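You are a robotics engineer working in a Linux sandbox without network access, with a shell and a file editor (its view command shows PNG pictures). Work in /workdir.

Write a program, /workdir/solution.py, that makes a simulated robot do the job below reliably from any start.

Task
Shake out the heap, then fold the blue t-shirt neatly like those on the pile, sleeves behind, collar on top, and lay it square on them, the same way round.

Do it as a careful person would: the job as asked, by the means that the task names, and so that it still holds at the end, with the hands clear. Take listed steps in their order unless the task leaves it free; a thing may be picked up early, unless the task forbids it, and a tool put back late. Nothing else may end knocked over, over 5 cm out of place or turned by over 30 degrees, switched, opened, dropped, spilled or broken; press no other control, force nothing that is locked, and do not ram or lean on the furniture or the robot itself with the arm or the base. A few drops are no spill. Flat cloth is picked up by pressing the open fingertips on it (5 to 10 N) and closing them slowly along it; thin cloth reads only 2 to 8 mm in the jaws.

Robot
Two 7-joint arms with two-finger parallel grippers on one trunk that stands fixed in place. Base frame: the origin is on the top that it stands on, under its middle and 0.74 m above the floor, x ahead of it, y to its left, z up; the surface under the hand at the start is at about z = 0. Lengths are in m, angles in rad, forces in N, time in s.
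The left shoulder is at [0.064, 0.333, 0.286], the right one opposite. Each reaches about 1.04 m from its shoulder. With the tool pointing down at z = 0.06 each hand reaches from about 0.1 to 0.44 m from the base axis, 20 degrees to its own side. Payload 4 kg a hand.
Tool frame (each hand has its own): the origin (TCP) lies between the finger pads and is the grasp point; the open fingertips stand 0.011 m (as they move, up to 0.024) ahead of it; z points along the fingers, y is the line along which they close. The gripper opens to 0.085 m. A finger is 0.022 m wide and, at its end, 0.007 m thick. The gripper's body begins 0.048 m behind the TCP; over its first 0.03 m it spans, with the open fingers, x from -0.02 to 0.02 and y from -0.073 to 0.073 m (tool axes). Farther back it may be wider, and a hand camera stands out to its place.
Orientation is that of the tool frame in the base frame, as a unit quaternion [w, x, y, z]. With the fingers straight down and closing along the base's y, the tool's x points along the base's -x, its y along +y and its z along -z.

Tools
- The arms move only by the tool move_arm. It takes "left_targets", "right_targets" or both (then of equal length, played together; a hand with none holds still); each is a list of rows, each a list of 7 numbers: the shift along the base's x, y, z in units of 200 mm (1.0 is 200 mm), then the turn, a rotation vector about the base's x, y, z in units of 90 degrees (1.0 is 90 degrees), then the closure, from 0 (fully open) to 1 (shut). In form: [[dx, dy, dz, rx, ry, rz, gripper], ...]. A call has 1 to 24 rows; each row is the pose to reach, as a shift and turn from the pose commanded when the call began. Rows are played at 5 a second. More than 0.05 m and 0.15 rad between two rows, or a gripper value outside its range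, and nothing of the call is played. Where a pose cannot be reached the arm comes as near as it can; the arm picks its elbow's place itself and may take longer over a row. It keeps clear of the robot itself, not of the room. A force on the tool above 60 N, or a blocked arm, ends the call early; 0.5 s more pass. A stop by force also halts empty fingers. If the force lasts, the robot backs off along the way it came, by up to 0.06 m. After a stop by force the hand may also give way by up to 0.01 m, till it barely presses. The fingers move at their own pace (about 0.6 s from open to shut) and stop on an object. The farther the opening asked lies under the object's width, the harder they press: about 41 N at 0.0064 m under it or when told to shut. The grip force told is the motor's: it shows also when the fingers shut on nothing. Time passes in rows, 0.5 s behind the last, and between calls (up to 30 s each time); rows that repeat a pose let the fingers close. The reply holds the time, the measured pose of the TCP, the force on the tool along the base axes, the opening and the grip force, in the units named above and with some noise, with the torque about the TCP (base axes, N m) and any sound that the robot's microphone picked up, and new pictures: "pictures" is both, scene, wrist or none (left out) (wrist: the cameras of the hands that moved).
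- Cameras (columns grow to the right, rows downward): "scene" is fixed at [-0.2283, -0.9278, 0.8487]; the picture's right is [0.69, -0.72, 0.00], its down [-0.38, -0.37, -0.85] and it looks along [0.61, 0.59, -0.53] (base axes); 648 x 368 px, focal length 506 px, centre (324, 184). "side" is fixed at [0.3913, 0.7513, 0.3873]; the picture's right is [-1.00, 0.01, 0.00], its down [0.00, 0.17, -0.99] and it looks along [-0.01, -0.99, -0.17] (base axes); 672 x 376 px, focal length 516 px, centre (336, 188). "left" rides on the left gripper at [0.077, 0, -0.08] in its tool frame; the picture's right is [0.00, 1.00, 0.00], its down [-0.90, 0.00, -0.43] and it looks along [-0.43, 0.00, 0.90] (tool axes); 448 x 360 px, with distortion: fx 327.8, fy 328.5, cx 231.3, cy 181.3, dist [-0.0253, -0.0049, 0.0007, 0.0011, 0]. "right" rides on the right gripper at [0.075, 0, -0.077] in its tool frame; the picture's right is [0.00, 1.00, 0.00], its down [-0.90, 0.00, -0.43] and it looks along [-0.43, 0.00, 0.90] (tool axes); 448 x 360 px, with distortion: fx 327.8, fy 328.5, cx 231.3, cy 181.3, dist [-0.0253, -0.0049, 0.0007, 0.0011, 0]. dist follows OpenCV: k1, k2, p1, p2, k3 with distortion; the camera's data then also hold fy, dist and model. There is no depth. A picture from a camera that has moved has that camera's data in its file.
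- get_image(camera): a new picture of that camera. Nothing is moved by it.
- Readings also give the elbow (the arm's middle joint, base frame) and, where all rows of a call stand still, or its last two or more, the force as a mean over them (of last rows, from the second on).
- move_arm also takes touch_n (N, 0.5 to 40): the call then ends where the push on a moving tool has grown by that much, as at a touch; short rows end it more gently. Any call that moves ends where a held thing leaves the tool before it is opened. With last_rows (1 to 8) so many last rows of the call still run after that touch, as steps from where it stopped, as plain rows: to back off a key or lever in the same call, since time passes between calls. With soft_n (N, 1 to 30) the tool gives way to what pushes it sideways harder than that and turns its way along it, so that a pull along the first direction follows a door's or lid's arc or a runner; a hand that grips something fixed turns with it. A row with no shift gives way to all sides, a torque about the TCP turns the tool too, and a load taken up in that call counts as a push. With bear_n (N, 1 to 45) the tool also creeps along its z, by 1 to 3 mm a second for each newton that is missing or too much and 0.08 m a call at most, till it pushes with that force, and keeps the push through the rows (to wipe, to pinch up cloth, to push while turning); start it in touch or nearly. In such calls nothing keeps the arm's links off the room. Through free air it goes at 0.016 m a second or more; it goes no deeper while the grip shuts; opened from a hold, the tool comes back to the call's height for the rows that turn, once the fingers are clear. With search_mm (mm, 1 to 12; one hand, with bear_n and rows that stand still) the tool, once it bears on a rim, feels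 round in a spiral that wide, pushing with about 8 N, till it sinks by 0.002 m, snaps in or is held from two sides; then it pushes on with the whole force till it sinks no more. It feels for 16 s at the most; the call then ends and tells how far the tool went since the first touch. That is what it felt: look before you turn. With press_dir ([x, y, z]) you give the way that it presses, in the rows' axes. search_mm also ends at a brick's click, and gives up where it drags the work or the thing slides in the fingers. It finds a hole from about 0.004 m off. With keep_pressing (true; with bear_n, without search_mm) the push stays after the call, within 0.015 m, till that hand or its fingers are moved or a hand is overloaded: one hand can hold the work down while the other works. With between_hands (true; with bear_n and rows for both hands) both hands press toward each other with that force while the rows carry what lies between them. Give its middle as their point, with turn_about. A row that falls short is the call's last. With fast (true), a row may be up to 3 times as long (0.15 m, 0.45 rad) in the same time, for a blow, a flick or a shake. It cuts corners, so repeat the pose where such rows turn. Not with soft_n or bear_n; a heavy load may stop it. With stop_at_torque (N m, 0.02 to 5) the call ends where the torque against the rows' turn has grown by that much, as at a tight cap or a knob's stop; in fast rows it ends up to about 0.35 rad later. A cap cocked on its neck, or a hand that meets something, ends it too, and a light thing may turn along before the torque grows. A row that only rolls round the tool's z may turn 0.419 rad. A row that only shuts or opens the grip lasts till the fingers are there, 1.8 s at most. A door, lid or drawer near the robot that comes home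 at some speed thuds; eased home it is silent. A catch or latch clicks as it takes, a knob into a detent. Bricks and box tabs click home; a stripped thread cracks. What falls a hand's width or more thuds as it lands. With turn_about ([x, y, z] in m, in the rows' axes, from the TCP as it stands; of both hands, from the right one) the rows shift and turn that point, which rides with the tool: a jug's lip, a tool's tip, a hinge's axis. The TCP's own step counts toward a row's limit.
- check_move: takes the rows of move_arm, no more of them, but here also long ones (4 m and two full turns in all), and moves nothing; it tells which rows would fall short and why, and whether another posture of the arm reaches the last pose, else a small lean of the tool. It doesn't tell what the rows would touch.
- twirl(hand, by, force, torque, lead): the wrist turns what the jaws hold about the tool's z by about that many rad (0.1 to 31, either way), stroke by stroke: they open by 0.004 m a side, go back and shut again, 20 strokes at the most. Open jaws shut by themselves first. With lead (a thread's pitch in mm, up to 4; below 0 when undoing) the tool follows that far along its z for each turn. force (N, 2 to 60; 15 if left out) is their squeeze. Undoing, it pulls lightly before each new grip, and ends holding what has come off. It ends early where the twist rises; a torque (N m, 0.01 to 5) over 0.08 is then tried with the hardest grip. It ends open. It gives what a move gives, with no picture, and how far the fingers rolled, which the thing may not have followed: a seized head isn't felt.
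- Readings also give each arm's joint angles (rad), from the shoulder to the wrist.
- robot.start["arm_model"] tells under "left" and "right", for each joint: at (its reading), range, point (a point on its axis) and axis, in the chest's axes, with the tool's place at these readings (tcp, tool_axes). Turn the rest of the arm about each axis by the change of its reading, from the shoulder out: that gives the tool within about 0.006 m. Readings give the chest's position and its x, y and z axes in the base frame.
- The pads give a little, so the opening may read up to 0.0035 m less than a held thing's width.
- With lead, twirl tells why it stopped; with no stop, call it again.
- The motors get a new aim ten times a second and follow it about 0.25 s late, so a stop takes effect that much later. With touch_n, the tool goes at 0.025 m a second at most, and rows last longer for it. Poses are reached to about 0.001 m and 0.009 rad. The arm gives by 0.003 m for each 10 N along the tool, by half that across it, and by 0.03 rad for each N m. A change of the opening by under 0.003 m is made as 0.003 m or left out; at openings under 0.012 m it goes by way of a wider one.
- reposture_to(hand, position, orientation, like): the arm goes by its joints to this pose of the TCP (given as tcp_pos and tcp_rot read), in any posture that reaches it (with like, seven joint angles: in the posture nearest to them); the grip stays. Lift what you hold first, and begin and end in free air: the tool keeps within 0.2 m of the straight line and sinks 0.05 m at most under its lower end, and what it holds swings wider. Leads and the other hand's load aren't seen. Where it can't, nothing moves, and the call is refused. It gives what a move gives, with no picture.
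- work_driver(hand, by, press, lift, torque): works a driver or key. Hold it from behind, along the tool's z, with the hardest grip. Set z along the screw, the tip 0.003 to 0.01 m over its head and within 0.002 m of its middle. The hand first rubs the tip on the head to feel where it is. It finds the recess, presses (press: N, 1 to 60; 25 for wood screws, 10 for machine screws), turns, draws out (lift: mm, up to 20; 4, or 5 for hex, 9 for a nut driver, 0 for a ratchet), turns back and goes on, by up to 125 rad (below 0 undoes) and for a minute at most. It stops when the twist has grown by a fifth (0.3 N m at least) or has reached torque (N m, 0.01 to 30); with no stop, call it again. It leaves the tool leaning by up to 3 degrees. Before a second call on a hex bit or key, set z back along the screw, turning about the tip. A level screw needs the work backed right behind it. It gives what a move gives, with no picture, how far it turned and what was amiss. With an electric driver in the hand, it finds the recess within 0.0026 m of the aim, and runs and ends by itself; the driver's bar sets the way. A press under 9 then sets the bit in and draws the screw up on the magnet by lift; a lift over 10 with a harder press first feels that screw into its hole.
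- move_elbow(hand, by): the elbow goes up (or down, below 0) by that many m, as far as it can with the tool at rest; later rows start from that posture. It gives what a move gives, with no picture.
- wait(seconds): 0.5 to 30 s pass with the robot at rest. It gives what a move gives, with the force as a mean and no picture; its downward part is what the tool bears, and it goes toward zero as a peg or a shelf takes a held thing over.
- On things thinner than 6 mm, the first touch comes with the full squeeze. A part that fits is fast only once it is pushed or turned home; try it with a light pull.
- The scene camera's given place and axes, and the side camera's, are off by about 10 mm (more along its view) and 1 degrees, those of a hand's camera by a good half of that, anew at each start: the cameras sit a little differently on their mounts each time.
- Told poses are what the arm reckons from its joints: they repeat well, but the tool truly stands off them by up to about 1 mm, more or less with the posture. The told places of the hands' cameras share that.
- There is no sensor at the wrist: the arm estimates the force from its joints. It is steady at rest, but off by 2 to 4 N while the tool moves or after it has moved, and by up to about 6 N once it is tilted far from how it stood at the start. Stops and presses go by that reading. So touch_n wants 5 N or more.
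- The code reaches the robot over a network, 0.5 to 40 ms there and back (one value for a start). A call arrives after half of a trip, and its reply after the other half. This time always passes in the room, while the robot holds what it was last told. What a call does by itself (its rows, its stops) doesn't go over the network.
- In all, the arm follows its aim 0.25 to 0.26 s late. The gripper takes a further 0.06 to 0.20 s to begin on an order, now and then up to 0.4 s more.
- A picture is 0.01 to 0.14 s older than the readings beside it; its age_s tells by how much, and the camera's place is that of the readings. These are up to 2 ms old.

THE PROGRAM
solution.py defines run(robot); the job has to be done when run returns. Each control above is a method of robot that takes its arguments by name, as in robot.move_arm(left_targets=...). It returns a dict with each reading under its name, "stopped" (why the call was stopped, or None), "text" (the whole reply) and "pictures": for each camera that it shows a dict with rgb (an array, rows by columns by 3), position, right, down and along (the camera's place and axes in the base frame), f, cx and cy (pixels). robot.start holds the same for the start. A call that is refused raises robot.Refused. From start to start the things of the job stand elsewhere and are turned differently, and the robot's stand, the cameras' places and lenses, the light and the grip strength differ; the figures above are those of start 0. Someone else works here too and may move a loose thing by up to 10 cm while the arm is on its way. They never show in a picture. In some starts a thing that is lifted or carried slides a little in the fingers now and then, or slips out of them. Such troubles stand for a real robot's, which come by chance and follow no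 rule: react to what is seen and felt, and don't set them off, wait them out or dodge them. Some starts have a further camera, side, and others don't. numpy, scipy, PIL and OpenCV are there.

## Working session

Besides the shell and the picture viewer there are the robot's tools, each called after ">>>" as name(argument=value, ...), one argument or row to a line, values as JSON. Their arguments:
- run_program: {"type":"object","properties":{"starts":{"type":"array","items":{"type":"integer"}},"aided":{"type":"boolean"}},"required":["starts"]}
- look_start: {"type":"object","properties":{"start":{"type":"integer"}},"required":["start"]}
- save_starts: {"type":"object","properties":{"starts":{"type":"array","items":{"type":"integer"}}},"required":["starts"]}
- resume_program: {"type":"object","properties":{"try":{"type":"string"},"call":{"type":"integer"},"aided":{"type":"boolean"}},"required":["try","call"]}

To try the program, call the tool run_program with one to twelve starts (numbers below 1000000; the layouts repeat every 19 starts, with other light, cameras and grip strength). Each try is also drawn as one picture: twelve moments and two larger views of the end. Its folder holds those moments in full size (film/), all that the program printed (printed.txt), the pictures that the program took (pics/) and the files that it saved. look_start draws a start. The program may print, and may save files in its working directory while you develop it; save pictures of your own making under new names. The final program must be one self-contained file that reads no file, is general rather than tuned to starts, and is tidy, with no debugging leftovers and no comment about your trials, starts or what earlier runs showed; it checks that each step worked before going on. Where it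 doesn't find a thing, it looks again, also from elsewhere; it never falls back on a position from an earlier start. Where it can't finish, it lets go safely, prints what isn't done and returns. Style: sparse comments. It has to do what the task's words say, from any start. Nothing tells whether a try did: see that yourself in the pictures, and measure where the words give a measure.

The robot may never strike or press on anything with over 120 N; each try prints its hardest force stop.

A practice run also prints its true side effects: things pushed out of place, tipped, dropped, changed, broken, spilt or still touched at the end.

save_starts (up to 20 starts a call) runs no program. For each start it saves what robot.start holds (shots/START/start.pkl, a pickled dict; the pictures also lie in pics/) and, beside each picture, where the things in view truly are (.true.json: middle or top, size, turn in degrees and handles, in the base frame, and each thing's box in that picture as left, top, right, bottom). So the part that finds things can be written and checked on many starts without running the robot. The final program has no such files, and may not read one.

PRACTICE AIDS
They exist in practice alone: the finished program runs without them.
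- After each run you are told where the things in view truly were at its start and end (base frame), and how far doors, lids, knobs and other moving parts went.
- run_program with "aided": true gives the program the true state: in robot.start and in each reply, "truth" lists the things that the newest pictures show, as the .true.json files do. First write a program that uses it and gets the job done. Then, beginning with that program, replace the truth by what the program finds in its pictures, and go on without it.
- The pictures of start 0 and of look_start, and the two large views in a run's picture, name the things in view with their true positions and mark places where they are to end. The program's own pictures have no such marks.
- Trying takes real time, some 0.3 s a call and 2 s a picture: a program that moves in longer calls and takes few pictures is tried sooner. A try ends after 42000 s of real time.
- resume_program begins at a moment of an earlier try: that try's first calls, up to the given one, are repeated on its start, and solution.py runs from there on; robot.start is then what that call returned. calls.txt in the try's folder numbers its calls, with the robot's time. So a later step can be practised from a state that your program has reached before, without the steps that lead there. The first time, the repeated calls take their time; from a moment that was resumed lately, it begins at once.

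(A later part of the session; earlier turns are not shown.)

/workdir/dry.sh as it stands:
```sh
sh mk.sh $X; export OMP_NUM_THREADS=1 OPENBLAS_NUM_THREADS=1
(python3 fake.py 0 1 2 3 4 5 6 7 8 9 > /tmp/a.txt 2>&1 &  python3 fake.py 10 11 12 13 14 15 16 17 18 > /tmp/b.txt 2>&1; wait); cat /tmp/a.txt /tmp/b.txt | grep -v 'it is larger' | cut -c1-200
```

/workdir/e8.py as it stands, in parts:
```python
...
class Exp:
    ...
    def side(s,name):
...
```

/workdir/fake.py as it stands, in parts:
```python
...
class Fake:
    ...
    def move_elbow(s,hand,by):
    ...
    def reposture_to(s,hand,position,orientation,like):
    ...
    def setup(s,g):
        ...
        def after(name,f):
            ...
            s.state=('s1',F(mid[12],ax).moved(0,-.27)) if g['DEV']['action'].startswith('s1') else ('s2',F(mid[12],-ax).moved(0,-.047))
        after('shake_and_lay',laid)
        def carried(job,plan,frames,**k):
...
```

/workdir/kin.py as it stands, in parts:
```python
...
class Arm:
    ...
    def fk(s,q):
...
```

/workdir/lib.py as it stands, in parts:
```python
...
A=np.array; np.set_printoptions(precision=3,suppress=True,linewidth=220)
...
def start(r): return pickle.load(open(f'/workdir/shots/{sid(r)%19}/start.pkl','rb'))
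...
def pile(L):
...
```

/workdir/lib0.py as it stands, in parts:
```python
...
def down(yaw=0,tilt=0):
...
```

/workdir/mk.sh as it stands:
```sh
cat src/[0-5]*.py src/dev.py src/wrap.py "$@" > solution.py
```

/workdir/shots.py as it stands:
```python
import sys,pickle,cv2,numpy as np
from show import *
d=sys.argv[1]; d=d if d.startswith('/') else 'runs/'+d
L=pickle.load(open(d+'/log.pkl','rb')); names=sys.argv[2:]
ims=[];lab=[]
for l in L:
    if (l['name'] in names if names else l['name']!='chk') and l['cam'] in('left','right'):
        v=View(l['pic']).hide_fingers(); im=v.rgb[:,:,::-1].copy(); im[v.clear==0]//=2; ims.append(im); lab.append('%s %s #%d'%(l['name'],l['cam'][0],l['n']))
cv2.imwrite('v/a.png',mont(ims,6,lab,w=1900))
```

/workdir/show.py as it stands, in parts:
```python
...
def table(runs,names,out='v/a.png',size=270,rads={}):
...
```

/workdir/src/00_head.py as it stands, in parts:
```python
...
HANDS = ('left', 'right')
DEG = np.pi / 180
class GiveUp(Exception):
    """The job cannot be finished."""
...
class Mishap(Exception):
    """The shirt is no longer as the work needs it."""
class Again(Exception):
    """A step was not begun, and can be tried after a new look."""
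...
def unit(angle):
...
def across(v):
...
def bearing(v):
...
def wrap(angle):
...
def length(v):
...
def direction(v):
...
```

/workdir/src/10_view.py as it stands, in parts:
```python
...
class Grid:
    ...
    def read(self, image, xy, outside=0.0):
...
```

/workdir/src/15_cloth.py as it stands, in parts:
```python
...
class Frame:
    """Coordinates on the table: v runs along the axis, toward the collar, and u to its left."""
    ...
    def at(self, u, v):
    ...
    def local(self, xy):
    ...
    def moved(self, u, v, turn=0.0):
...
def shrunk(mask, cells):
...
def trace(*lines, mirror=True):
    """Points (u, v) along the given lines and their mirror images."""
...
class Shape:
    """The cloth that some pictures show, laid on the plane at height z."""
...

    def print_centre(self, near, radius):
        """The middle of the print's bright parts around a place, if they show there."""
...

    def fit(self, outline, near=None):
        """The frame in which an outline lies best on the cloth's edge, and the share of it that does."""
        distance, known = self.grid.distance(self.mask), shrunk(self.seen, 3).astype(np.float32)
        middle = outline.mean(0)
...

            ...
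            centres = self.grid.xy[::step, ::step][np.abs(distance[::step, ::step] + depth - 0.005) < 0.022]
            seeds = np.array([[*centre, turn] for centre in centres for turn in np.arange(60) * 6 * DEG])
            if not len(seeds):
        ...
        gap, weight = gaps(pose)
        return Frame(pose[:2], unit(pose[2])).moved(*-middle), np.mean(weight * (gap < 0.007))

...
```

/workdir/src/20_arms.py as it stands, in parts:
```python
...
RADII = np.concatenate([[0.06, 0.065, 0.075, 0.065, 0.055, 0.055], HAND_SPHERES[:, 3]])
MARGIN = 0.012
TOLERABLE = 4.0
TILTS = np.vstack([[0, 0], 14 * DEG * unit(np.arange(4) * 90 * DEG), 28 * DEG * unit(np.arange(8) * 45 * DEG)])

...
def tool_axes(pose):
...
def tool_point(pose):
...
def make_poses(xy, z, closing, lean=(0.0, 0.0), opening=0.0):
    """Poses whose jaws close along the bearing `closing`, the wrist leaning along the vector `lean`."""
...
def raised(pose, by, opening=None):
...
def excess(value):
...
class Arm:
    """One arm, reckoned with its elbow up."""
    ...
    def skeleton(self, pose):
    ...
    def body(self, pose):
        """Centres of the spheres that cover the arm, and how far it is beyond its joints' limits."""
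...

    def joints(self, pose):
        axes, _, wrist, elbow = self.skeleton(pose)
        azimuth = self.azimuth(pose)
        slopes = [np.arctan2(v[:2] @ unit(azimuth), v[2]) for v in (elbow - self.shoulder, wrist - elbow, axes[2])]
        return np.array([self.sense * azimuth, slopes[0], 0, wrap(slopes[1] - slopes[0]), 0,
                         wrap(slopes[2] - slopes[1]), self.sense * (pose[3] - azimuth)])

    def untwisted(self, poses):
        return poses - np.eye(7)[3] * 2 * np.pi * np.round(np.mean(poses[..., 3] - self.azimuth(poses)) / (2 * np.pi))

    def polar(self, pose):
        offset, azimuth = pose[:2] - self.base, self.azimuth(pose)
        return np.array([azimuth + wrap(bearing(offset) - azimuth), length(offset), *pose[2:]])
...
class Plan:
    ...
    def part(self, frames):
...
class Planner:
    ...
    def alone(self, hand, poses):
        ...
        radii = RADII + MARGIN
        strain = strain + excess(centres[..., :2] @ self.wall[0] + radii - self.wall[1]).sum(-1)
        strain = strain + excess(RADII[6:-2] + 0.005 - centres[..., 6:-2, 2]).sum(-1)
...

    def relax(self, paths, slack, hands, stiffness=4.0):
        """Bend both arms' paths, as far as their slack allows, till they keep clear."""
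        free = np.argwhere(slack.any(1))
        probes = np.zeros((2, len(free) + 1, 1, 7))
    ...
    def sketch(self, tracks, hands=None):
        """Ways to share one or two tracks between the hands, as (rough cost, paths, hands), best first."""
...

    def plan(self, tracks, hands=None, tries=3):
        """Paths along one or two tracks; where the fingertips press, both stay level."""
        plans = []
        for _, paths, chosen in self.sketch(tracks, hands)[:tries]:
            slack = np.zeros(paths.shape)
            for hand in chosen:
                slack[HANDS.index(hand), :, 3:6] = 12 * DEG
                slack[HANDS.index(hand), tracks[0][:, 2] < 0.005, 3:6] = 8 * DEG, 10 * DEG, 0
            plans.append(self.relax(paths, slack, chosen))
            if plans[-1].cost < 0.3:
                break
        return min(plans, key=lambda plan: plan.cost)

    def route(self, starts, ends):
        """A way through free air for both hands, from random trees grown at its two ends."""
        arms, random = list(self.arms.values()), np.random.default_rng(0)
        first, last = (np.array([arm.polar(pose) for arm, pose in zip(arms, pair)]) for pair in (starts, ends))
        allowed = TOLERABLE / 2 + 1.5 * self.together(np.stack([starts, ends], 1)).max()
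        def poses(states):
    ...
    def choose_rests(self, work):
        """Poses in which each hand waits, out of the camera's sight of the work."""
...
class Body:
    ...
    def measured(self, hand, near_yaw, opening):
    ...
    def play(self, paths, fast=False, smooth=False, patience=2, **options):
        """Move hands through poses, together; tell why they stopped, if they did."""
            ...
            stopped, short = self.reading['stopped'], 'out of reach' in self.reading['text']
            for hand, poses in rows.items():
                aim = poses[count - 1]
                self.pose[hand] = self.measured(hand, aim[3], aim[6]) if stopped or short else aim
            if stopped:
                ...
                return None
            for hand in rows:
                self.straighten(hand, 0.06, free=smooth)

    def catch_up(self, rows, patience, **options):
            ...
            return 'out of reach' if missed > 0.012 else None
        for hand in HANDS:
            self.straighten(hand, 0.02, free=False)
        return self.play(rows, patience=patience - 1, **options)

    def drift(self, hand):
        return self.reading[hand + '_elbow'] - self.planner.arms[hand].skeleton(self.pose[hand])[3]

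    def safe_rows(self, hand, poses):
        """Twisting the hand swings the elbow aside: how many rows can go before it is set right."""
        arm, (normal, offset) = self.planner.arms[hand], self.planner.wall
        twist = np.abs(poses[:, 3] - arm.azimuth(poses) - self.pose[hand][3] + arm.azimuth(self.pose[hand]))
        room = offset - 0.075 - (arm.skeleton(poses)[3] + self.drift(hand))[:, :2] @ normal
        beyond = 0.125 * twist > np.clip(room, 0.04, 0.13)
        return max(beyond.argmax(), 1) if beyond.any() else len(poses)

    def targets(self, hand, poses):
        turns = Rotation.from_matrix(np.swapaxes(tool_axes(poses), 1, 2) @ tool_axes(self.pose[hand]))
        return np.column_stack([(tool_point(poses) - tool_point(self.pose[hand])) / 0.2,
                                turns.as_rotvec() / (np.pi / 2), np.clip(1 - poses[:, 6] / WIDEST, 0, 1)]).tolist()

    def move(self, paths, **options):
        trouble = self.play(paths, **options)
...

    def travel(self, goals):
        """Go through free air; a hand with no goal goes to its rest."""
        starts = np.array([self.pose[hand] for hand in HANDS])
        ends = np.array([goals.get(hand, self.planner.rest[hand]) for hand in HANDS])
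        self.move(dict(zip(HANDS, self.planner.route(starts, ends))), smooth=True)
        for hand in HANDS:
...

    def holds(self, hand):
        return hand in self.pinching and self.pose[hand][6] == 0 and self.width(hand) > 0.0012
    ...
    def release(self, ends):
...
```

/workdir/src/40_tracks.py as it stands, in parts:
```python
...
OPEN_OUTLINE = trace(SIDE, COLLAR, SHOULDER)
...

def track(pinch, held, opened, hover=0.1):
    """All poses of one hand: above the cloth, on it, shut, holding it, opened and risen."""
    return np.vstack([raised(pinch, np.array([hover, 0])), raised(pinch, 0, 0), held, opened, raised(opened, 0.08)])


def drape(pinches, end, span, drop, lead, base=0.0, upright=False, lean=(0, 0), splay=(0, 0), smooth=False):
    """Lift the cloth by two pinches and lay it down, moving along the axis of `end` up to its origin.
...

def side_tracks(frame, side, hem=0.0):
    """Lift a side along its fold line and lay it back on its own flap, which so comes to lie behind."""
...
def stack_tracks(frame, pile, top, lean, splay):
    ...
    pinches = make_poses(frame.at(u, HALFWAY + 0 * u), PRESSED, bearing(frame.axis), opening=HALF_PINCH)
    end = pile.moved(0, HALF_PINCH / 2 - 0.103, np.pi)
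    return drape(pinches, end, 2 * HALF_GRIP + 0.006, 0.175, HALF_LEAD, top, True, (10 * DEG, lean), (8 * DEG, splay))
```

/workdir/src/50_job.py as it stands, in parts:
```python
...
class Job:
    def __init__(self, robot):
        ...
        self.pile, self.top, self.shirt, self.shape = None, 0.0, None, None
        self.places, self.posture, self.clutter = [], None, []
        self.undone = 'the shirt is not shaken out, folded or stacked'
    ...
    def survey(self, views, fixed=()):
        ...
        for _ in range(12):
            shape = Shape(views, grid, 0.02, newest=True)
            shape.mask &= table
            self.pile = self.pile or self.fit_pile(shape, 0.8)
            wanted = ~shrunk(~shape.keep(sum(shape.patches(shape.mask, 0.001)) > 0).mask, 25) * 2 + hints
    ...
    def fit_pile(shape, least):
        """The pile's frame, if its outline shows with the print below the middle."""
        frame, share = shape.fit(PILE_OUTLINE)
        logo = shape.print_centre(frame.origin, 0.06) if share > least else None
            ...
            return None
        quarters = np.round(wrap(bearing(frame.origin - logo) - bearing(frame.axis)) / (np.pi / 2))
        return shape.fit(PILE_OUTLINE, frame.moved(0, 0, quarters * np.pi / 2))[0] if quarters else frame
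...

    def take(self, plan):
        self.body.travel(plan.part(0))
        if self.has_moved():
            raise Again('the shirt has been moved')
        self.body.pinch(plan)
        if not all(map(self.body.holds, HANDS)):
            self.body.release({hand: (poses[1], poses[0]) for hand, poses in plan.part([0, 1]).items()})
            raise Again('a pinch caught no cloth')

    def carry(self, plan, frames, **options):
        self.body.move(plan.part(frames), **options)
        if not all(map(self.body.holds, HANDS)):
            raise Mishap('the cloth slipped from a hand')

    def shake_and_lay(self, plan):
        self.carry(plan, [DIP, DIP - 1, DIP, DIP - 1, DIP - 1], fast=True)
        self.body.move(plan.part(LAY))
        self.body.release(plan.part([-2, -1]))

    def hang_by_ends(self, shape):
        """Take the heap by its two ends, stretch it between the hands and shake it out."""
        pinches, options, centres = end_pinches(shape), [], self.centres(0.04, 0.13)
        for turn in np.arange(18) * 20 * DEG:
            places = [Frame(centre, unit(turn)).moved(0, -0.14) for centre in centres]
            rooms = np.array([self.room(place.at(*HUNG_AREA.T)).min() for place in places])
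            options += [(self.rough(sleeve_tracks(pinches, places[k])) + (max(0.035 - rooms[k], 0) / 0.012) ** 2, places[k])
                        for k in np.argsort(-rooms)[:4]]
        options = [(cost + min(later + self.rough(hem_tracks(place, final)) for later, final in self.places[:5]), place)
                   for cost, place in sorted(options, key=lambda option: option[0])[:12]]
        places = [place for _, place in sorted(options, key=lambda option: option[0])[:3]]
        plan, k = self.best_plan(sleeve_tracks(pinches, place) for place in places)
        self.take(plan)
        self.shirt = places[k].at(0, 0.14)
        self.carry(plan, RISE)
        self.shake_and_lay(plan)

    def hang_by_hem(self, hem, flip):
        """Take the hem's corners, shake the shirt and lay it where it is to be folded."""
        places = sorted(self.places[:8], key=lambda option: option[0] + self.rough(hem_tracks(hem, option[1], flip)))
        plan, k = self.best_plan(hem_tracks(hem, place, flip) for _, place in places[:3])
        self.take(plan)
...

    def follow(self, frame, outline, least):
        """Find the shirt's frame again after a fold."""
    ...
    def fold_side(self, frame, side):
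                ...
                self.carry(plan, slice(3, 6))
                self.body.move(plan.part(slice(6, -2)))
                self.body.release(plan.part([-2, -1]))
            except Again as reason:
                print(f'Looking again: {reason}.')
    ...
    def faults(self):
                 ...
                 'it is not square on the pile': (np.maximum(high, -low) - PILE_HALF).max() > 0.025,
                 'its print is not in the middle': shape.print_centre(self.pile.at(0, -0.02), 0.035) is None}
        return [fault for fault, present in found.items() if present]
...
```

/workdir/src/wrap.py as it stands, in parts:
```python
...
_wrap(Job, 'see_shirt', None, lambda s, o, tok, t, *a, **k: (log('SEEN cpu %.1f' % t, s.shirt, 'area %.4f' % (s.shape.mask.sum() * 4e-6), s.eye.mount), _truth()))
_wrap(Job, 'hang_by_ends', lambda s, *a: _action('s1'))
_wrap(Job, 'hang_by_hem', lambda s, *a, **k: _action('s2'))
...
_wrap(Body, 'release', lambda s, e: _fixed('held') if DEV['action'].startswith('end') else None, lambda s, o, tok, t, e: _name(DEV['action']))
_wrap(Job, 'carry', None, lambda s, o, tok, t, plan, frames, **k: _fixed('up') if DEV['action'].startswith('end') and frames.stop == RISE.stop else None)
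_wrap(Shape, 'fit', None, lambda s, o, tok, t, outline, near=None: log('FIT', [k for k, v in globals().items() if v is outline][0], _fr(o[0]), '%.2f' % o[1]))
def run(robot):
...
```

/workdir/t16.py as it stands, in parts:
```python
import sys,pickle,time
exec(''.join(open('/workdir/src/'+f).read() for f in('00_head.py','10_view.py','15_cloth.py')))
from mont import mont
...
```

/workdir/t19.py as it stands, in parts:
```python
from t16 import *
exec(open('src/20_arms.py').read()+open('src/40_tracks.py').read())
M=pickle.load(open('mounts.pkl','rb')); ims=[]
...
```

```bash
cd /workdir; cp -r src src_13; python3 - <<'E'
def sub(f,a,b,cnt=1):
    s=open(f).read(); assert a in s,(f,a); open(f,'w').write(s.replace(a,b) if cnt==0 else s.replace(a,b,cnt))
def between(f,a,b,new):
    s=open(f).read(); i=s.index(a); j=s.index(b,i) if b else len(s); open(f,'w').write(s[:i]+new+s[j:])
F='src/20_arms.py'
between(F,"    def joints(self, pose):","    def untwisted",'''    def joints(self, pose):
        axes, _, wrist, elbow = self.skeleton(pose)
        azimuth = self.azimuth(pose)
        upper, fore = (np.arctan2(v[:2] @ unit(azimuth), v[2]) for v in (elbow - self.shoulder, wrist - elbow))
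        x, _, z = Rotation.from_euler('ZY', [azimuth, fore]).inv().apply(axes)
        twist = wrap(2 * bearing(z)) / 2
        bend = np.arctan2(z[:2] @ unit(twist), z[2])
        spin = -bearing(-Rotation.from_euler('ZY', [twist, bend]).inv().apply(x))
        spin = pose[3] - azimuth + wrap(spin - pose[3] + azimuth)
        return np.array([self.sense * azimuth, upper, 0, wrap(fore - upper), -self.sense * twist, bend, self.sense * spin])

''')
between(F,"        for hand in HANDS:\n            self.straighten(hand, 0.045, free=True)","    def holds",'''        for hand in HANDS:
            self.straighten(hand, 0.03 if self.elbow_room(hand, self.pose[hand]) < 0.06 else 0.06, free=True)

    def straighten(self, hand, limit, free):
        """Bring an elbow that has drifted aside back up; an empty hand may go by its joints."""
        pose, joints = self.pose[hand], self.planner.arms[hand].joints(self.pose[hand])
        twisted = np.abs(joints - self.reading[hand + '_joint angles'])[[2, 6]].max() > 0.8
        if free and (twisted or length(self.drift(hand)) > limit):
            quaternion = np.roll(Rotation.from_matrix(tool_axes(pose).T).as_quat(), 1)
            with contextlib.suppress(self.robot.Refused):
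                self.note(hand, self.robot.reposture_to(hand=hand, position=tool_point(pose).tolist(),
                                                        orientation=quaternion.tolist(), like=joints.tolist()))
        if length(self.drift(hand)) > max(limit, 0.04):
            self.note(hand, self.robot.move_elbow(hand=hand, by=0.2))

    def note(self, hand, reading):
        self.reading = reading
        if reading['stopped']:
            self.pose[hand] = self.measured(hand, *self.pose[hand][[3, 6]])

''')
between(F,"    def safe_rows","    def targets",'''    def elbow_room(self, hand, poses):
        normal, offset = self.planner.wall
        return offset - RADII[2] - (self.planner.arms[hand].skeleton(poses)[3] + self.drift(hand))[..., :2] @ normal

    def safe_rows(self, hand, poses):
        """Twisting the hand swings the elbow aside: how many rows can go before it is set right."""
        arm = self.planner.arms[hand]
        twist = np.abs(poses[:, 3] - arm.azimuth(poses) - self.pose[hand][3] + arm.azimuth(self.pose[hand]))
        beyond = 0.125 * twist > np.clip(self.elbow_room(hand, poses), 0.04, 0.13)
        return max(beyond.argmax(), 1) if beyond.any() else len(poses)

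''')
sub(F,"strain = strain + excess(centres[..., :2] @ self.wall[0] + radii - self.wall[1]).sum(-1)","strain = strain + excess(centres[..., :2] @ self.wall[0] + radii + SWAY - self.wall[1]).sum(-1)")
sub(F,"MARGIN = 0.012\n","MARGIN = 0.012\nSWAY = 0.02 * (np.arange(len(RADII)) == 2)\n")
E
python3 - <<'E'
from lib import *
from kin import Arm as K
st=start('013_start235'); rng=np.random.default_rng(0)
for h in HANDS:
    a=Arm(st,h); k=K(st,h); e=[]
    for _ in range(200):
        p=A([*(a.base+rng.uniform(.3,.55)*unit(rng.uniform(-1,1))),rng.uniform(0,.4),rng.uniform(-2,2),*rng.uniform(-.5,.5,2),.04])
        q=a.joints(p); pos,R,_,_=k.fk(q); e.append([length(pos-tool_point(p)),Rotation.from_matrix(R@tool_axes(p)).magnitude()])
    print(h,np.max(e,0))
E
```

```text
left [0.015 0.   ]
right [0.002 0.   ]
```

```bash
cd /workdir; grep -h -A1 'FIT OPEN' runs/013*/log.txt | awk '{printf "%s ", $NF} /HEM/{print ""}' | grep -v '^--' | tr '\n' ';' ; grep -h 'FIT HEM' runs/013_start{513,206,224,270,238,201,231}/log.txt | awk '{printf "%s ", $NF}'; cat > ed.py <<'E'
def sub(f,a,b,cnt=1):
    s=open(f).read(); assert a in s,(f,a); open(f,'w').write(s.replace(a,b) if cnt==0 else s.replace(a,b,cnt))
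def between(f,a,b,new):
    s=open(f).read(); i=s.index(a); j=s.index(b,i) if b else len(s); open(f,'w').write(s[:i]+new+s[j:])
H,V,C,R,E,T,J=('src/%s.py'%n for n in('00_head','10_view','15_cloth','20_arms','30_eye','40_tracks','50_job'))
E
python3 - <<'E'
from ed import *
between(R,"    def plan(self, tracks","    def route",'''    def plan(self, tracks, hands=None, tries=3):
        """The best paths along one or two tracks."""
        plans = []
        for _, paths, chosen in self.sketch(tracks, hands)[:tries]:
            plans.append(self.relax(paths, chosen))
            if plans[-1].cost < 0.3:
                break
        return min(plans, key=lambda plan: plan.cost)

    def amend(self, plan, tracks):
        """The same grips, taken through other places."""
        paths = plan.paths.copy()
        for hand, poses in zip(plan.hands, tracks):
            paths[HANDS.index(hand), :, :3] = poses[:, :3]
        return self.relax(paths, plan.hands)

''')
between(R,"    def relax(self","        free = np.argwhere",'''    def relax(self, paths, hands, stiffness=4.0):
        """Turn and lean the hands till they keep clear; where the fingertips press, both stay level."""
        slack = np.zeros(paths.shape)
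        for k in map(HANDS.index, hands):
            slack[k, :, 3:6] = 12 * DEG
            slack[k, paths[k, :, 2] < 0.005, 3:6] = 8 * DEG, 10 * DEG, 0
''')
between(T,"HUNG_AREA","\nPRESSED","")
between(T,"FOLDS = ","\n\ndef track",'''FOLDS = {-1: dict(line=(0.065, 0.065), lift=0.125, back=0.125, pull=0.008),
         1: dict(line=(0.079, 0.077), lift=0.105, back=0.11, pull=0.012)}
HALFWAY, HALF_GRIP, HALF_PINCH, SHOULDER_LINE = 0.186, 0.056, 0.05, 0.333
HALF_LAY = [(0.205, 0.2), (0.079, 0.096), (0.025, 0.06), (0, 0.022)]
RISE, TOP, DIP, LAY = slice(3, 8), 7, 8, slice(9, 13)
''')
between(T,"def drape(","def side_tracks",'''def drape(pinches, end, rise, lay, lean=(0, 0), splay=(0, 0), smooth=False):
    """Lift the cloth by two pinches and lay it down, moving along the axis of `end` up to its origin.

    The first pinch ends on the left. `rise` holds (share of the way, height, span), `lay` (way to go, height).
    """
    middle, chord = pinches[:, :2].mean(0), pinches[0, :2] - pinches[1, :2]
    turn = wrap(bearing(across(end.axis)) - bearing(chord))
    _, top, span = rise[-1]
    share, heights, spans = np.array([*rise, (1, top - 0.08, span), *[(1, z, span) for _, z in lay]]).T
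    laid = [0] * (len(rise) + 1) + [lay[0][0] - way for way, _ in lay]
    middles = middle + np.outer(share, end.at(0, -lay[0][0]) - middle) + np.outer(laid, end.axis)
    outward, tracks = unit(bearing(chord) + share * turn), []
    for pinch, sign, ahead, aside in zip(pinches, (1, -1), lean, splay):
        closing = pinch[3] - np.pi / 2
        squaring = wrap(2 * (bearing(end.axis) - closing - turn)) / 2
        leaning = np.outer([0] * 7 + [0.4, 0.9, 1], ahead * end.axis) + sign * aside * outward
        held = make_poses(middles + sign * outward * spans[:, None] / 2, heights, closing + share * (turn + squaring), leaning)
        opened = raised(held[-1], -heights[-1] if smooth else 0.002, pinch[6] if smooth else 0.035)
        opened[:2] += smooth * pinch[6] / 2 * end.axis
        first = make_poses(pinch[:2], pinch[2], closing, sign * aside * outward[0], pinch[6])
        tracks.append(track(first, held, opened, hover=0.12))
    return tracks


def ascent(drop, span):
    top = drop + 0.07
    return [(0, 0.05, span), (0.12, 0.14, span), (0.4, 0.6 * top + 0.05, span), (0.7, 0.9 * top, span), (1, top, span)]


def descent(drop, lead):
    return [(drop + lead, drop + 0.025), (0.45 * drop, 0.55 * drop), (0.025, 0.05), (0, 0.012)]


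def farthest_ends(points):
    hull = cv2.convexHull(points.astype(np.float32))[:, 0]
    spans = length(hull[:, None] - hull)
    return hull[list(np.unravel_index(spans.argmax(), spans.shape))]


def edge_ends(points, avoid):
    """The ends of a long side of the cloth, far from a place; None if it has no long side."""
    corners = cv2.approxPolyDP(cv2.convexHull(points.astype(np.float32)), 0.018, True)[:, 0]
    edges = np.stack([corners, np.roll(corners, 1, axis=0)], 1)
    edges = edges[length(edges[:, 0] - edges[:, 1]) > 0.22]
    return edges[length(edges.mean(1) - avoid).argmax()] if len(edges) else None


def end_pinches(shape, ends, flip=False):
    """Pinches at two ends of the cloth, in the order that lays its bulk down again with the same side up."""
    points, distance = shape.points, shape.grid.distance(shape.mask)
    first, second = (points[length(points - end) < 0.05].mean(0) for end in ends)
    if ((points.mean(0) - first) @ across(first - second) < 0) != flip:
        ends = ends[::-1]
    pinches = []
    for end, outward in zip(ends, direction(ends - ends[::-1])):
        twists = np.arange(-15, 16, 5) * DEG
        closings = bearing(outward) + np.pi / 2 + twists
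        places = points[length(points - end) < 0.06]
        aim = end + 0.015 * direction(places[length(places - end) < 0.025].mean(0) - end)
        tips = np.stack([a * PINCH / 2 * unit(closings) - b * outward for a in (1, -1) for b in (0, 0.008)])
        bare = np.maximum(shape.grid.read(distance, places[:, None, None] + tips, outside=1).max(1) + 0.001, 0)
        costs = (length(places - aim) - 0.5 * places @ outward)[:, None] + 3 * bare + 0.012 * np.abs(twists)
        place, twist = np.unravel_index(costs.argmin(), costs.shape)
        pinches.append(make_poses(places[place], PRESSED, closings[twist], opening=PINCH))
    return np.array(pinches)


def hung_area(span, drop):
    half = min(span / 2, BODY_HALF)
    return trace([(0, -0.02), (half, -0.02), (half, 0.75 * drop), (span / 2 - 0.01, drop), (0, drop + 0.01)])[::4]


def hang_tracks(pinches, place, span, drop):
    """Hang the cloth and lay it down again; if the span grows, that comes last, high above the table."""
    chord = length(pinches[0, :2] - pinches[1, :2])
    rise = ascent(drop, span)
    if span > chord + 0.03:
        slack, top = max(chord, 0.23), max(drop + 0.07, 0.42)
        rise = [(0, 0.05, chord), (0.1, 0.16, slack), (0.45, 0.34, slack), (1, top, slack), (1, top, span)]
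    return drape(pinches, place.moved(0, drop), rise, descent(drop, 0.05))


def hem_tracks(hem, place, inset=0.027):
    u = 0.124 * np.array([-1, 1])
    pinches = make_poses(hem.at(u, inset + 0 * u), PRESSED, bearing(hem.axis), opening=PINCH)
    gathered = inset + PINCH / 2
    drop = BODY_LENGTH - gathered
    return drape(pinches, place.moved(0, gathered, np.pi), ascent(drop, 2 * u[1] + 0.004), descent(drop, 0.04), smooth=True)


''')
between(T,"    end = pile.moved(0, HALF_PINCH",None,'''    end, span, high = pile.moved(0, HALF_PINCH / 2 - 0.101, np.pi), 2 * HALF_GRIP + 0.005, top + 0.215
    rise = [(0, 0.06, 2 * HALF_GRIP), (0, 0.205, 2 * HALF_GRIP), (0.33, high, span), (0.67, high, span), (1, high, span)]
    return drape(pinches, end, rise, np.add(HALF_LAY, [0, top]), (10 * DEG, lean), (8 * DEG, splay))


''')
sub(J,"shape = Shape(views, grid, 0.02, newest=True)","shape = Shape(views, grid, 0.03, newest=True)")
sub(J,"self.fit_pile(shape, 0.8)","self.fit_pile(shape, 0.55)")
sub(J,"self.places, self.posture, self.clutter = [], None, []","self.places, self.posture, self.clutter, self.let_go = [], None, [], self.work")
between(J,"    def take(self","    def follow",'''    def take(self, plan):
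        self.body.travel(plan.part(0))
        if self.has_moved():
            raise Again('the shirt has been moved')
        try:
            self.body.pinch(plan)
            trouble = None if all(map(self.body.holds, HANDS)) else 'a pinch caught no cloth'
        except Blocked as reason:
            trouble = reason
        if trouble:
            self.body.release({hand: (raised(self.body.pose[hand], 0, PINCH), pose) for hand, pose in plan.part(0).items()})
            raise Again(trouble)

    def carry(self, plan, frames, **options):
        self.body.move(plan.part(frames), **options)
        if not all(map(self.body.holds, HANDS)):
            raise Mishap('the cloth slipped from a hand')

    def lay(self, plan, frames=LAY):
        self.body.move(plan.part(frames))
        self.body.release(plan.part([-2, -1]))
        self.let_go = plan.paths[:, -1, :2].mean(0)

    def shake(self, plan):
        self.carry(plan, [DIP, TOP, DIP, TOP, TOP], fast=True)

    def hang(self, pinches, span, drop):
        """Take the cloth at two places, stretch it between the hands, shake it out and lay it down."""
        options, centres, area = [], self.centres(0.04, 0.13), hung_area(span, drop)
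        for turn in np.arange(18) * 20 * DEG:
            places = [Frame(centre, unit(turn)).moved(0, -drop / 2) for centre in centres]
            rooms = np.array([self.room(place.at(*area.T)).min() for place in places])
            options += [(self.rough(hang_tracks(pinches, places[k], span, drop)) + (max(0.035 - rooms[k], 0) / 0.012) ** 2, places[k])
                        for k in np.argsort(-rooms)[:4]]
        options = [(cost + min(later + self.rough(hem_tracks(place, final)) for later, final in self.places[:5]), place)
                   for cost, place in sorted(options, key=lambda option: option[0])[:12]]
        places = [place for _, place in sorted(options, key=lambda option: option[0])[:3]]
        plan, k = self.best_plan(hang_tracks(pinches, place, span, drop) for place in places)
        self.take(plan)
        self.shirt = places[k].at(0, drop / 2)
        self.carry(plan, slice(RISE.start, TOP))
        stretching = span > length(pinches[0, :2] - pinches[1, :2]) + 0.03
        if self.body.play(plan.part(TOP), **({'touch_n': 8} if stretching else {})):
            taut = length(self.body.pose['left'][:2] - self.body.pose['right'][:2])
            longer = max(drop, 0.34) if taut < 0.33 else drop
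            plan = self.planner.amend(plan, hang_tracks(pinches, places[k].moved(0, drop - longer), taut - 0.015, longer))
            self.carry(plan, TOP)
        self.shake(plan)
        self.lay(plan)

    def hang_by_hem(self, hem):
        """Take the hem's corners, shake the shirt and lay it where it is to be folded."""
        places = sorted(self.places[:8], key=lambda option: option[0] + self.rough(hem_tracks(hem, option[1])))
        plan, k = self.best_plan(hem_tracks(hem, place) for _, place in places[:3])
        self.take(plan)
        self.shirt = places[k][1].at(0, BODY_LENGTH / 2)
        self.planner.choose_rests(self.shirt)
        self.carry(plan, RISE)
        self.shake(plan)
        self.lay(plan)

    def hang_loose(self, shape):
        """Hang a heap by its two ends; hang flat cloth by the side that was lowest last time, so that its folds fall open."""
        points = shape.points
        edge = edge_ends(points, self.let_go) if len(points) * shape.grid.cell ** 2 > 0.042 else None
        pinches = end_pinches(shape, farthest_ends(points) if edge is None else edge)
        chord = pinches[0, :2] - pinches[1, :2]
        if edge is None:
            self.hang(pinches, max(length(chord), SLEEVE_SPAN), SLEEVE_LINE)
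        else:
            depth = np.abs((points - pinches[0, :2]) @ across(direction(chord))).max()
            self.hang(pinches, length(chord) + 0.004, min(depth + 0.1, 0.34))

    def spread(self):
        """Shake the shirt out till it lies open with its print up; tell its frame."""
        radius, by_hem = 0.12, 0
        for _ in range(10):
            try:
                shape = self.see_shirt(self.shirt, radius, least=2)
                radius = 0.21
                (frame, whole), (hem, straight) = shape.fit(OPEN_OUTLINE), shape.fit(HEM_OUTLINE)
                if whole > 0.75 and shape.print_centre(frame.at(0, 0.265), 0.05) is None:
                    sleeves = shape.points[np.abs(frame.local(shape.points)[:, 1] - SLEEVE_LINE) < 0.03]
                    self.hang(end_pinches(shape, farthest_ends(sleeves), flip=True), SLEEVE_SPAN, SLEEVE_LINE)
                    by_hem = 0
                elif whole > 0.75 and by_hem and (shape.ends(frame, -0.1, 0.1)[0] < 0.03 or by_hem > 1):
                    return frame
                elif straight > 0.78 and (whole > 0.75 or by_hem < 2):
                    self.hang_by_hem(hem)
                    by_hem += 1
                else:
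                    self.hang_loose(shape)
                    by_hem = 0
            except Again as reason:
                print(f'Looking again: {reason}.')
            except (Mishap, Blocked) as reason:
                print(f'Starting anew: {reason}.')
                self.put_down()
        raise GiveUp('the shirt does not come to lie open')

''')
sub(J,"""                self.body.move(plan.part(slice(6, -2)))
                self.body.release(plan.part([-2, -1]))
""","""                self.lay(plan, slice(6, -2))
""")
sub(J,"""        self.body.move(plan.part(LAY))
        self.body.release(plan.part([-2, -1]))

    def faults""","""        self.lay(plan)

    def faults""")
sub('src/wrap.py',"_wrap(Job, 'hang_by_ends', lambda s, *a: _action('s1'))","_wrap(Job, 'hang', lambda s, p, span, drop: (_action('s1'), log('HANG', p[:, :2].ravel(), span, drop)))")
sub('src/wrap.py',"and frames.stop == RISE.stop","and getattr(frames, 'stop', 0) == RISE.stop")
sub('fake.py',"after('shake_and_lay',laid)","after('shake',laid)")
E
sh dry.sh
```

```text
0.00 0.21 ;0.32 1.00 1.00 0.49 0.94 0.95 0.50 0.97 0.88 0.50 0.97 0.92 0.22 1.00 0.96 0.21 0.99 0.96 0.40 1.00 0.99 0 0 sim 225 s cpu 15 {} ['0.0', '0.0', '0.0', '0.8', '0.2']
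1 1 sim 176 s cpu 8 {} ['1.0', '3.1', '0.0', '0.0', '0.0']
2 2 sim 170 s cpu 7 {} ['0.9', '0.5', '0.0', '0.0', '0.1']
3 3 sim 190 s cpu 10 {} ['0.0', '0.1', '0.0', '0.1', '0.2']
4 4 sim 186 s cpu 12 {} ['0.0', '0.3', '0.0', '0.0', '0.2']
5 5 sim 168 s cpu 8 {'lwall': (0.051, 67)} ['0.5', '0.5', '0.0', '0.0', '0.0']
Starting anew: the hands cannot follow the way that the cloth must go.
Starting anew: the hands cannot follow the way that the cloth must go.
Starting anew: the hands cannot follow the way that the cloth must go.
Stopped: the folds do not hold.
Not done: the shirt is not stacked.
6 6 sim 615 s cpu 27 {'rj1': (3.3, 70), 'rwall': (0.071, 61), 'rj7': (0.19, 238), 'lj7': (0.91, 313), 'lwall': (0.011, 309), 'lj5': (0.09, 314)} ['13.4', '3.2', '0.0', '0.0', '7.8', '3.2', '0.0', '0.0
7 7 sim 183 s cpu 11 {} ['0.0', '0.1', '0.0', '0.8', '0.1']
8 8 sim 181 s cpu 9 {} ['0.1', '0.4', '0.0', '0.0', '0.0']
Stopped: the shirt does not come to lie open.
Not done: the shirt is not shaken out, folded or stacked.
9 9 sim 300 s cpu 16 {'rj4': (0.0, 223)} ['0.1', '0.4', '0.1', '0.3', '0.1', '0.3', '0.1', '0.3', '0.1', '0.3']
10 10 sim 186 s cpu 8 {} ['0.3', '0.5', '0.0', '0.0', '0.2']
11 11 sim 175 s cpu 9 {'rj7': (0.03, 63), 'lwall': (0.045, 65)} ['0.0', '0.4', '0.0', '0.0', '0.0']
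12 12 sim 188 s cpu 12 {} ['0.3', '0.2', '0.0', '0.0', '0.1']
13 13 sim 150 s cpu 9 {} ['0.0', '1.0', '0.0', '0.0', '0.0']
14 14 sim 172 s cpu 9 {} ['0.0', '0.4', '0.0', '0.0', '0.2']
15 15 sim 236 s cpu 15 {} ['0.5', '0.1', '0.0', '0.1', '0.4']
16 16 sim 158 s cpu 10 {} ['0.0', '0.5', '0.0', '0.0', '0.1']
17 17 sim 170 s cpu 8 {} ['0.0', '0.1', '0.0', '0.0', '0.2']
18 18 sim 204 s cpu 13 {} ['0.0', '0.1', '0.0', '0.0', '0.8']
```

```bash
cd /workdir; grep -v '^#' /tmp/dry/9/log.txt | head -24 | cut -c1-160; grep -B6 -A3 '^#65 ' /tmp/dry/11/log.txt | cut -c1-220;  grep -v '^#' /tmp/dry/0/log.txt | grep -E 'ACTION|FIT' | cut -c1-160; python3 shots.py /tmp/dry/9 s1 s2
```

```text
FIT PILE_OUTLINE [ 0.402 -0.298] 45.7 1.00
SURVEY cpu 0.4 [ 0.402 -0.298] 45.7 [ 0.434 -0.03 ] (array([0.701, 0.713]), np.float64(0.45)) []
FIT PILE_OUTLINE [ 0.403 -0.299] 45.7 1.00
PILE cpu 0.5 [ 0.403 -0.299] 45.7 0.03916071173389422 [-0.  0.  0.  0.  0. -0.]
PLACES cpu 1.4 [10. 10.] [('14.8', '[ 0.154 -0.196] 45.0'), ('15.3', '[ 0.386 -0.137] 120.0'), ('16.2', '[ 0.164 -0.197] 60.0'), ('18.8', '[ 0.31  -0.186] 105.0
SEEN cpu 0.3 [ 0.438 -0.031] area 0.0263 [-0.  0.  0.  0.  0. -0.]
FIT OPEN_OUTLINE None 0.00
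FIT HEM_OUTLINE [ 0.509 -0.129] 165.7 0.37
ACTION s1
HANG [ 0.392  0.056  0.516 -0.098] 0.42 0.27
PLAN cpu 0.1 0 ('left', 'right') strain 0.1 cost 0.1
MOVED False
SEEN cpu 0.3 [ 0.329 -0.013] area 0.0839 [-0.    -0.    -0.     0.001 -0.001 -0.   ]
FIT OPEN_OUTLINE [ 0.443 -0.216] 121.9 0.52
FIT HEM_OUTLINE [ 0.215 -0.102] 37.2 0.95
ACTION s2
PLAN cpu 0.1 0 ('right', 'left') strain 0.4 cost 1.4
MOVED False
SEEN cpu 0.3 [ 0.275 -0.07 ] area 0.1069 [-0.    -0.    -0.     0.002 -0.001 -0.   ]
FIT OPEN_OUTLINE [ 0.146 -0.217] 47.1 0.75
FIT HEM_OUTLINE [ 0.161 -0.209] 51.7 0.76
ACTION s1_2
HANG [ 0.468 -0.096  0.262 -0.268] 0.2723654225119175 0.34
PLAN cpu 0.2 0 ('left', 'right') strain 0.1 cost 0.7
#59 t=76.3 move_arm r1 0.7s/0 | l [0.162 0.013 0.023] F[0 0 0] w0.0050 q[ 1.5  0.6  0.3  2.2 -0.6  0.4  0.2] | r [ 0.312 -0.184  0.023] F[0 0 0] w0.0050 q[ 0.6  0.6  0.2  2.4 -0.4  0.2  2.1]  
#60 t=79.8 move_arm r15 3.5s/0 | l [0.362 0.19  0.431] F[0 0 0] w0.0050 q[ 1.6 -0.   1.   1.5  0.2  1.6  0.2] | r [0.541 0.012 0.432] F[0 0 0] w0.0050 q[ 0.7  0.6  0.4  0.6 -0.4  1.8  1.9]  
#61 t=81.3 move_arm r5 1.5s/0 fast | l [0.362 0.19  0.431] F[0 0 0] w0.0050 q[ 1.7 -0.   1.1  1.5  0.2  1.6  0.2] | r [0.541 0.012 0.432] F[0 0 0] w0.0050 q[ 0.7  0.6  0.5  0.6 -0.4  1.8  1.9]  
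#62 t=84.6 move_arm r14 3.3s/0 | l [ 0.1   -0.077  0.036] F[0 0 0] w0.0050 q[ 1.8  0.8  0.5  1.8 -0.6  0.8 -0.1] | r [ 0.279 -0.255  0.036] F[0 0 0] w0.0050 q[ 0.3  0.5  0.2  2.5 -0.7  0.3  3. ]  
#63 t=85.7 move_arm r3 1.1s/0 | l [ 0.086 -0.091  0.024] F[0 0 0] w0.0050 q[ 1.8  0.8  0.5  1.8 -0.6  0.8 -0.1] | r [ 0.265 -0.269  0.023] F[0 0 0] w0.0050 q[ 0.2  0.6  0.1  2.5 -0.8  0.2  3.1]  
#64 t=86.6 move_arm r2 0.9s/0 | l [ 0.086 -0.09   0.102] F[0 0 0] w0.0050 q[ 1.8  0.6  0.6  1.8 -0.5  1.  -0.2] | r [ 0.265 -0.269  0.102] F[0 0 0] w0.0050 q[ 0.5  0.3  0.5  2.4 -0.4  0.6  2.8]  
#65 t=89.3 move_arm r11 2.7s/0 | l [0.252 0.222 0.434] F[0 0 0] w0.0050 q[ 1.7 -0.4  0.7  1.7  0.2  1.8 -0.5] | r [ 0.233 -0.027  0.451] F[0 0 0] w0.0050 q[ 1.1  0.1  0.2  1.3 -0.1  1.8  1.7]  
#66 t=92.3 reposture r0 3.0s/0 | l [0.252 0.222 0.434] F[0 0 0] w0.0050 q[ 0.5 -0.2  0.   1.6  0.   1.7  0. ]  
#68 t=94.4 move_arm r8 2.1s/0 | l [0.252 0.222 0.434] F[0 0 0] w0.0050 q[ 0.5 -0.2  0.   1.6  0.   1.7  0. ] | r [ 0.253 -0.05   0.451] F[0 0 0] w0.0050 q[ 1.1 -0.   0.2  1.5 -0.1  1.6  0.7]  
#69 t=96.1 move_arm r6 1.7s/0 | l [0.252 0.222 0.434] F[0 0 0] w0.0050 q[ 0.5 -0.2  0.   1.6  0.   1.7  0. ] | r [ 0.264 -0.067  0.451] F[0 0 0] w0.0050 q[ 1.1 -0.2  0.1  1.6  0.1  1.4 -0.2]  
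FIT PILE_OUTLINE [ 0.47  -0.241] 125.4 0.72
FIT PILE_OUTLINE [ 0.263 -0.486] 12.9 1.00
FIT PILE_OUTLINE [ 0.264 -0.485] 12.2 1.00
FIT OPEN_OUTLINE None 0.00
FIT HEM_OUTLINE [ 0.375 -0.233] -46.7 0.29
ACTION s1
FIT OPEN_OUTLINE [0.427 0.202] -109.1 0.56
FIT HEM_OUTLINE [0.219 0.039] -22.5 0.95
ACTION s2
FIT OPEN_OUTLINE [ 0.113 -0.043] -13.6 0.98
FIT HEM_OUTLINE [ 0.127 -0.053] -8.4 0.91
ACTION side0
FIT LEFT_OUTLINE [ 0.101 -0.076] -11.5 1.00
ACTION side1
ACTION end
FIT PILE_OUTLINE [ 0.262 -0.483] 11.7 0.83
FIT PILE_OUTLINE [ 0.263 -0.487] 12.7 1.00
FIT PILE_OUTLINE [ 0.263 -0.488] 11.7 0.89
```

View /workdir/v/a.png

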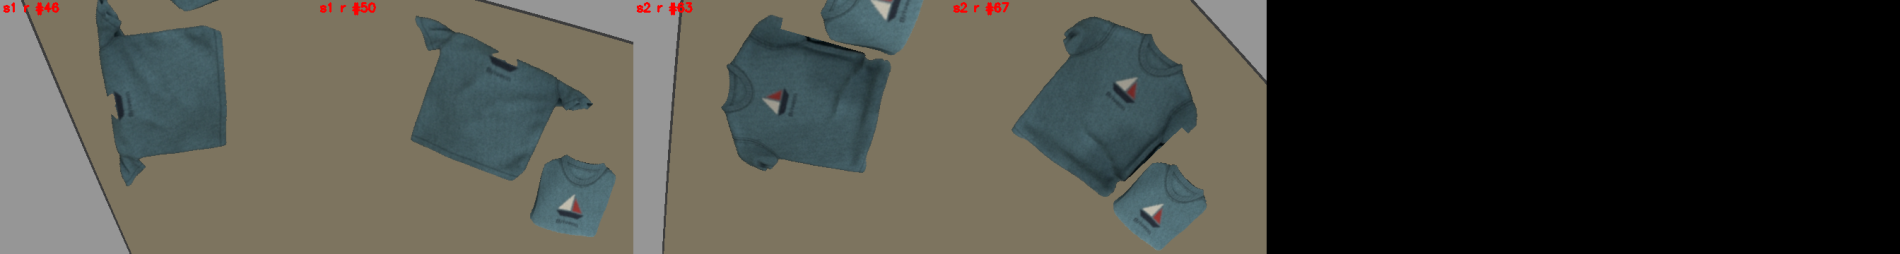

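```bash
cd /workdir; python3 - <<'E'
from ed import *
between(C,"    def print_centre(","        distance, known",'''    def prints(self):
        """The middles of the bright parts of all prints that show."""
        marks = self.marks & shrunk(self.mask, 3)
        labels, count = ndimage.label(~shrunk(~marks, round(0.012 / self.grid.cell)))
        groups = [self.grid.xy[marks & (labels == k + 1)] for k in range(count)]
        return [np.median(spots, axis=0) for spots in groups if len(spots) * self.grid.cell ** 2 > 0.0003]

    def print_centre(self, near, radius):
        return next((centre for centre in self.prints() if length(centre - near) < radius), None)

    def fit(self, outline, near=None, around=None):
        """The frame in which an outline lies best on the cloth's edge, and the share of it that does."""
''')
sub(C,"""            seeds = np.array([[*centre, turn] for centre in centres""","""            centres = centres if around is None else centres[length(centres - around) < 0.05]
            seeds = np.array([[*centre, turn] for centre in centres""")
sub(C,"np.mean(weight * (gap < 0.007))","np.mean(weight * (gap < 0.007)) / max(weight.mean(), 0.8)")
between(J,"        frame, share = shape.fit(PILE_OUTLINE)","        quarters =",'''        fits = [(*shape.fit(PILE_OUTLINE, around=logo), logo) for logo in shape.prints()]
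        frame, share, logo = max(fits, key=lambda fit: fit[1], default=(None, 0, None))
        if share < least:
            return None
''')
sub(J,"shape.print_centre(self.pile.at(0, -0.02), 0.035)","shape.print_centre(self.pile.at(0, -0.015), 0.025)")
sub('src/wrap.py',"outline, near=None:","outline, near=None, around=None:")
between(R,"    def drift(self","    def safe_rows",'''    def drift(self, hand):
        """How far the elbow has swung aside from its highest place."""
        arm, pose = self.planner.arms[hand], self.pose[hand]
        return (self.reading[hand + '_elbow'] - arm.skeleton(pose)[3])[:2] @ across(unit(arm.azimuth(pose)))

    def elbow_room(self, hand, poses):
        arm, (normal, offset) = self.planner.arms[hand], self.planner.wall
        elbows = arm.skeleton(poses)[3][..., :2] + self.drift(hand) * across(unit(arm.azimuth(poses)))
        return offset - RADII[2] - elbows @ normal

''')
sub(R,"""            for hand in rows:
                self.straighten(hand, 0.06, free=smooth)
""","""            for hand, poses in rows.items():
                self.straighten(hand, poses[:24], free=smooth)
""")
sub(R,"self.straighten(hand, 0.02, free=False)","self.note(hand, self.robot.move_elbow(hand=hand, by=0.2))")
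between(R,"        self.move(dict(zip(HANDS, self.planner.route","            quaternion =",'''        paths = dict(zip(HANDS, self.planner.route(starts, ends)))
        for hand in HANDS:
            self.straighten(hand, paths[hand], free=True)
        self.move(paths, smooth=True)
        for hand in HANDS:
            self.straighten(hand, self.pose[hand] if onward is None else onward[hand], free=True)

    def straighten(self, hand, ahead, free):
        """Bring a drifted elbow back up, the sooner if the poses ahead take it near the wall; an empty hand goes by its joints."""
        pose, joints = self.pose[hand], self.planner.arms[hand].joints(self.pose[hand])
        twisted = np.abs(joints - self.reading[hand + '_joint angles'])[[2, 6]].max() > 1
        limit = 0.02 if self.elbow_room(hand, ahead).min() < 0.04 else 0.07
        if free and (twisted or abs(self.drift(hand)) > limit):
''')
sub(R,"if length(self.drift(hand)) > max(limit, 0.04):","if abs(self.drift(hand)) > max(limit, 0.04):")
sub(R,"    def travel(self, goals):\n","    def travel(self, goals, onward=None):\n")
sub(J,"""        self.body.travel(plan.part(0))
        if self.has_moved""","""        self.body.travel(plan.part(0), plan.part(slice(None)))
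        if self.has_moved""")
E
grep -n -A3 'def travel' src/20_arms.py; sh dry.sh; for k in 0 5 11; do grep -c repost /tmp/dry/$k/log.txt; done; grep -c repost runs/013_start{513,238,201}/log.txt
```

```text
370:    def travel(self, goals, onward=None):
371-        """Go through free air; a hand with no goal goes to its rest."""
372-        starts = np.array([self.pose[hand] for hand in HANDS])
373-        ends = np.array([goals.get(hand, self.planner.rest[hand]) for hand in HANDS])
0 0 sim 205 s cpu 15 {} ['0.0', '0.0', '0.0', '0.8', '0.2']
1 1 sim 172 s cpu 8 {} ['1.0', '3.1', '0.0', '0.0', '0.0']
2 2 sim 177 s cpu 8 {} ['0.9', '0.5', '0.0', '0.0', '0.1']
3 3 sim 187 s cpu 11 {} ['0.0', '0.1', '0.0', '0.1', '0.2']
4 4 sim 178 s cpu 12 {} ['0.0', '0.3', '0.0', '0.0', '0.2']
5 5 sim 160 s cpu 8 {'lwall': (0.071, 61)} ['0.5', '0.5', '0.0', '0.0', '0.0']
Starting anew: the hands cannot follow the way that the cloth must go.
Starting anew: the hands cannot follow the way that the cloth must go.
Starting anew: the hands cannot follow the way that the cloth must go.
Stopped: the folds do not hold.
Not done: the shirt is not stacked.
6 6 sim 598 s cpu 29 {'rj1': (2.91, 69), 'rwall': (0.071, 61), 'lj7': (0.74, 293)} ['13.4', '3.2', '0.0', '0.0', '7.8', '3.2', '0.0', '0.0', '7.8', '3.2', '0.0', '0.0']
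7 7 sim 189 s cpu 12 {'lwall': (0.074, 129)} ['0.0', '0.1', '0.0', '0.8', '0.1']
8 8 sim 181 s cpu 9 {} ['0.1', '0.4', '0.0', '0.0', '0.0']
9 9 sim 162 s cpu 7 {} ['0.1', '0.4', '0.0', '0.0', '0.1']
10 10 sim 164 s cpu 8 {'rj7': (0.04, 59)} ['0.3', '0.5', '0.0', '0.0', '0.2']
11 11 sim 169 s cpu 9 {} ['0.0', '0.4', '0.0', '0.0', '0.0']
12 12 sim 194 s cpu 12 {} ['0.3', '0.2', '0.0', '0.0', '0.1']
13 13 sim 150 s cpu 10 {} ['0.0', '1.0', '0.0', '0.0', '0.0']
14 14 sim 171 s cpu 9 {} ['0.0', '0.4', '0.0', '0.0', '0.2']
15 15 sim 224 s cpu 16 {} ['0.5', '0.1', '0.0', '0.1', '0.4']
16 16 sim 152 s cpu 10 {} ['0.0', '0.5', '0.0', '0.0', '0.1']
17 17 sim 167 s cpu 9 {} ['0.0', '0.1', '0.0', '0.0', '0.2']
18 18 sim 213 s cpu 14 {} ['0.0', '0.1', '0.0', '0.0', '0.8']
9
4
7
runs/013_start513/log.txt:10
runs/013_start238/log.txt:6
runs/013_start201/log.txt:7
```

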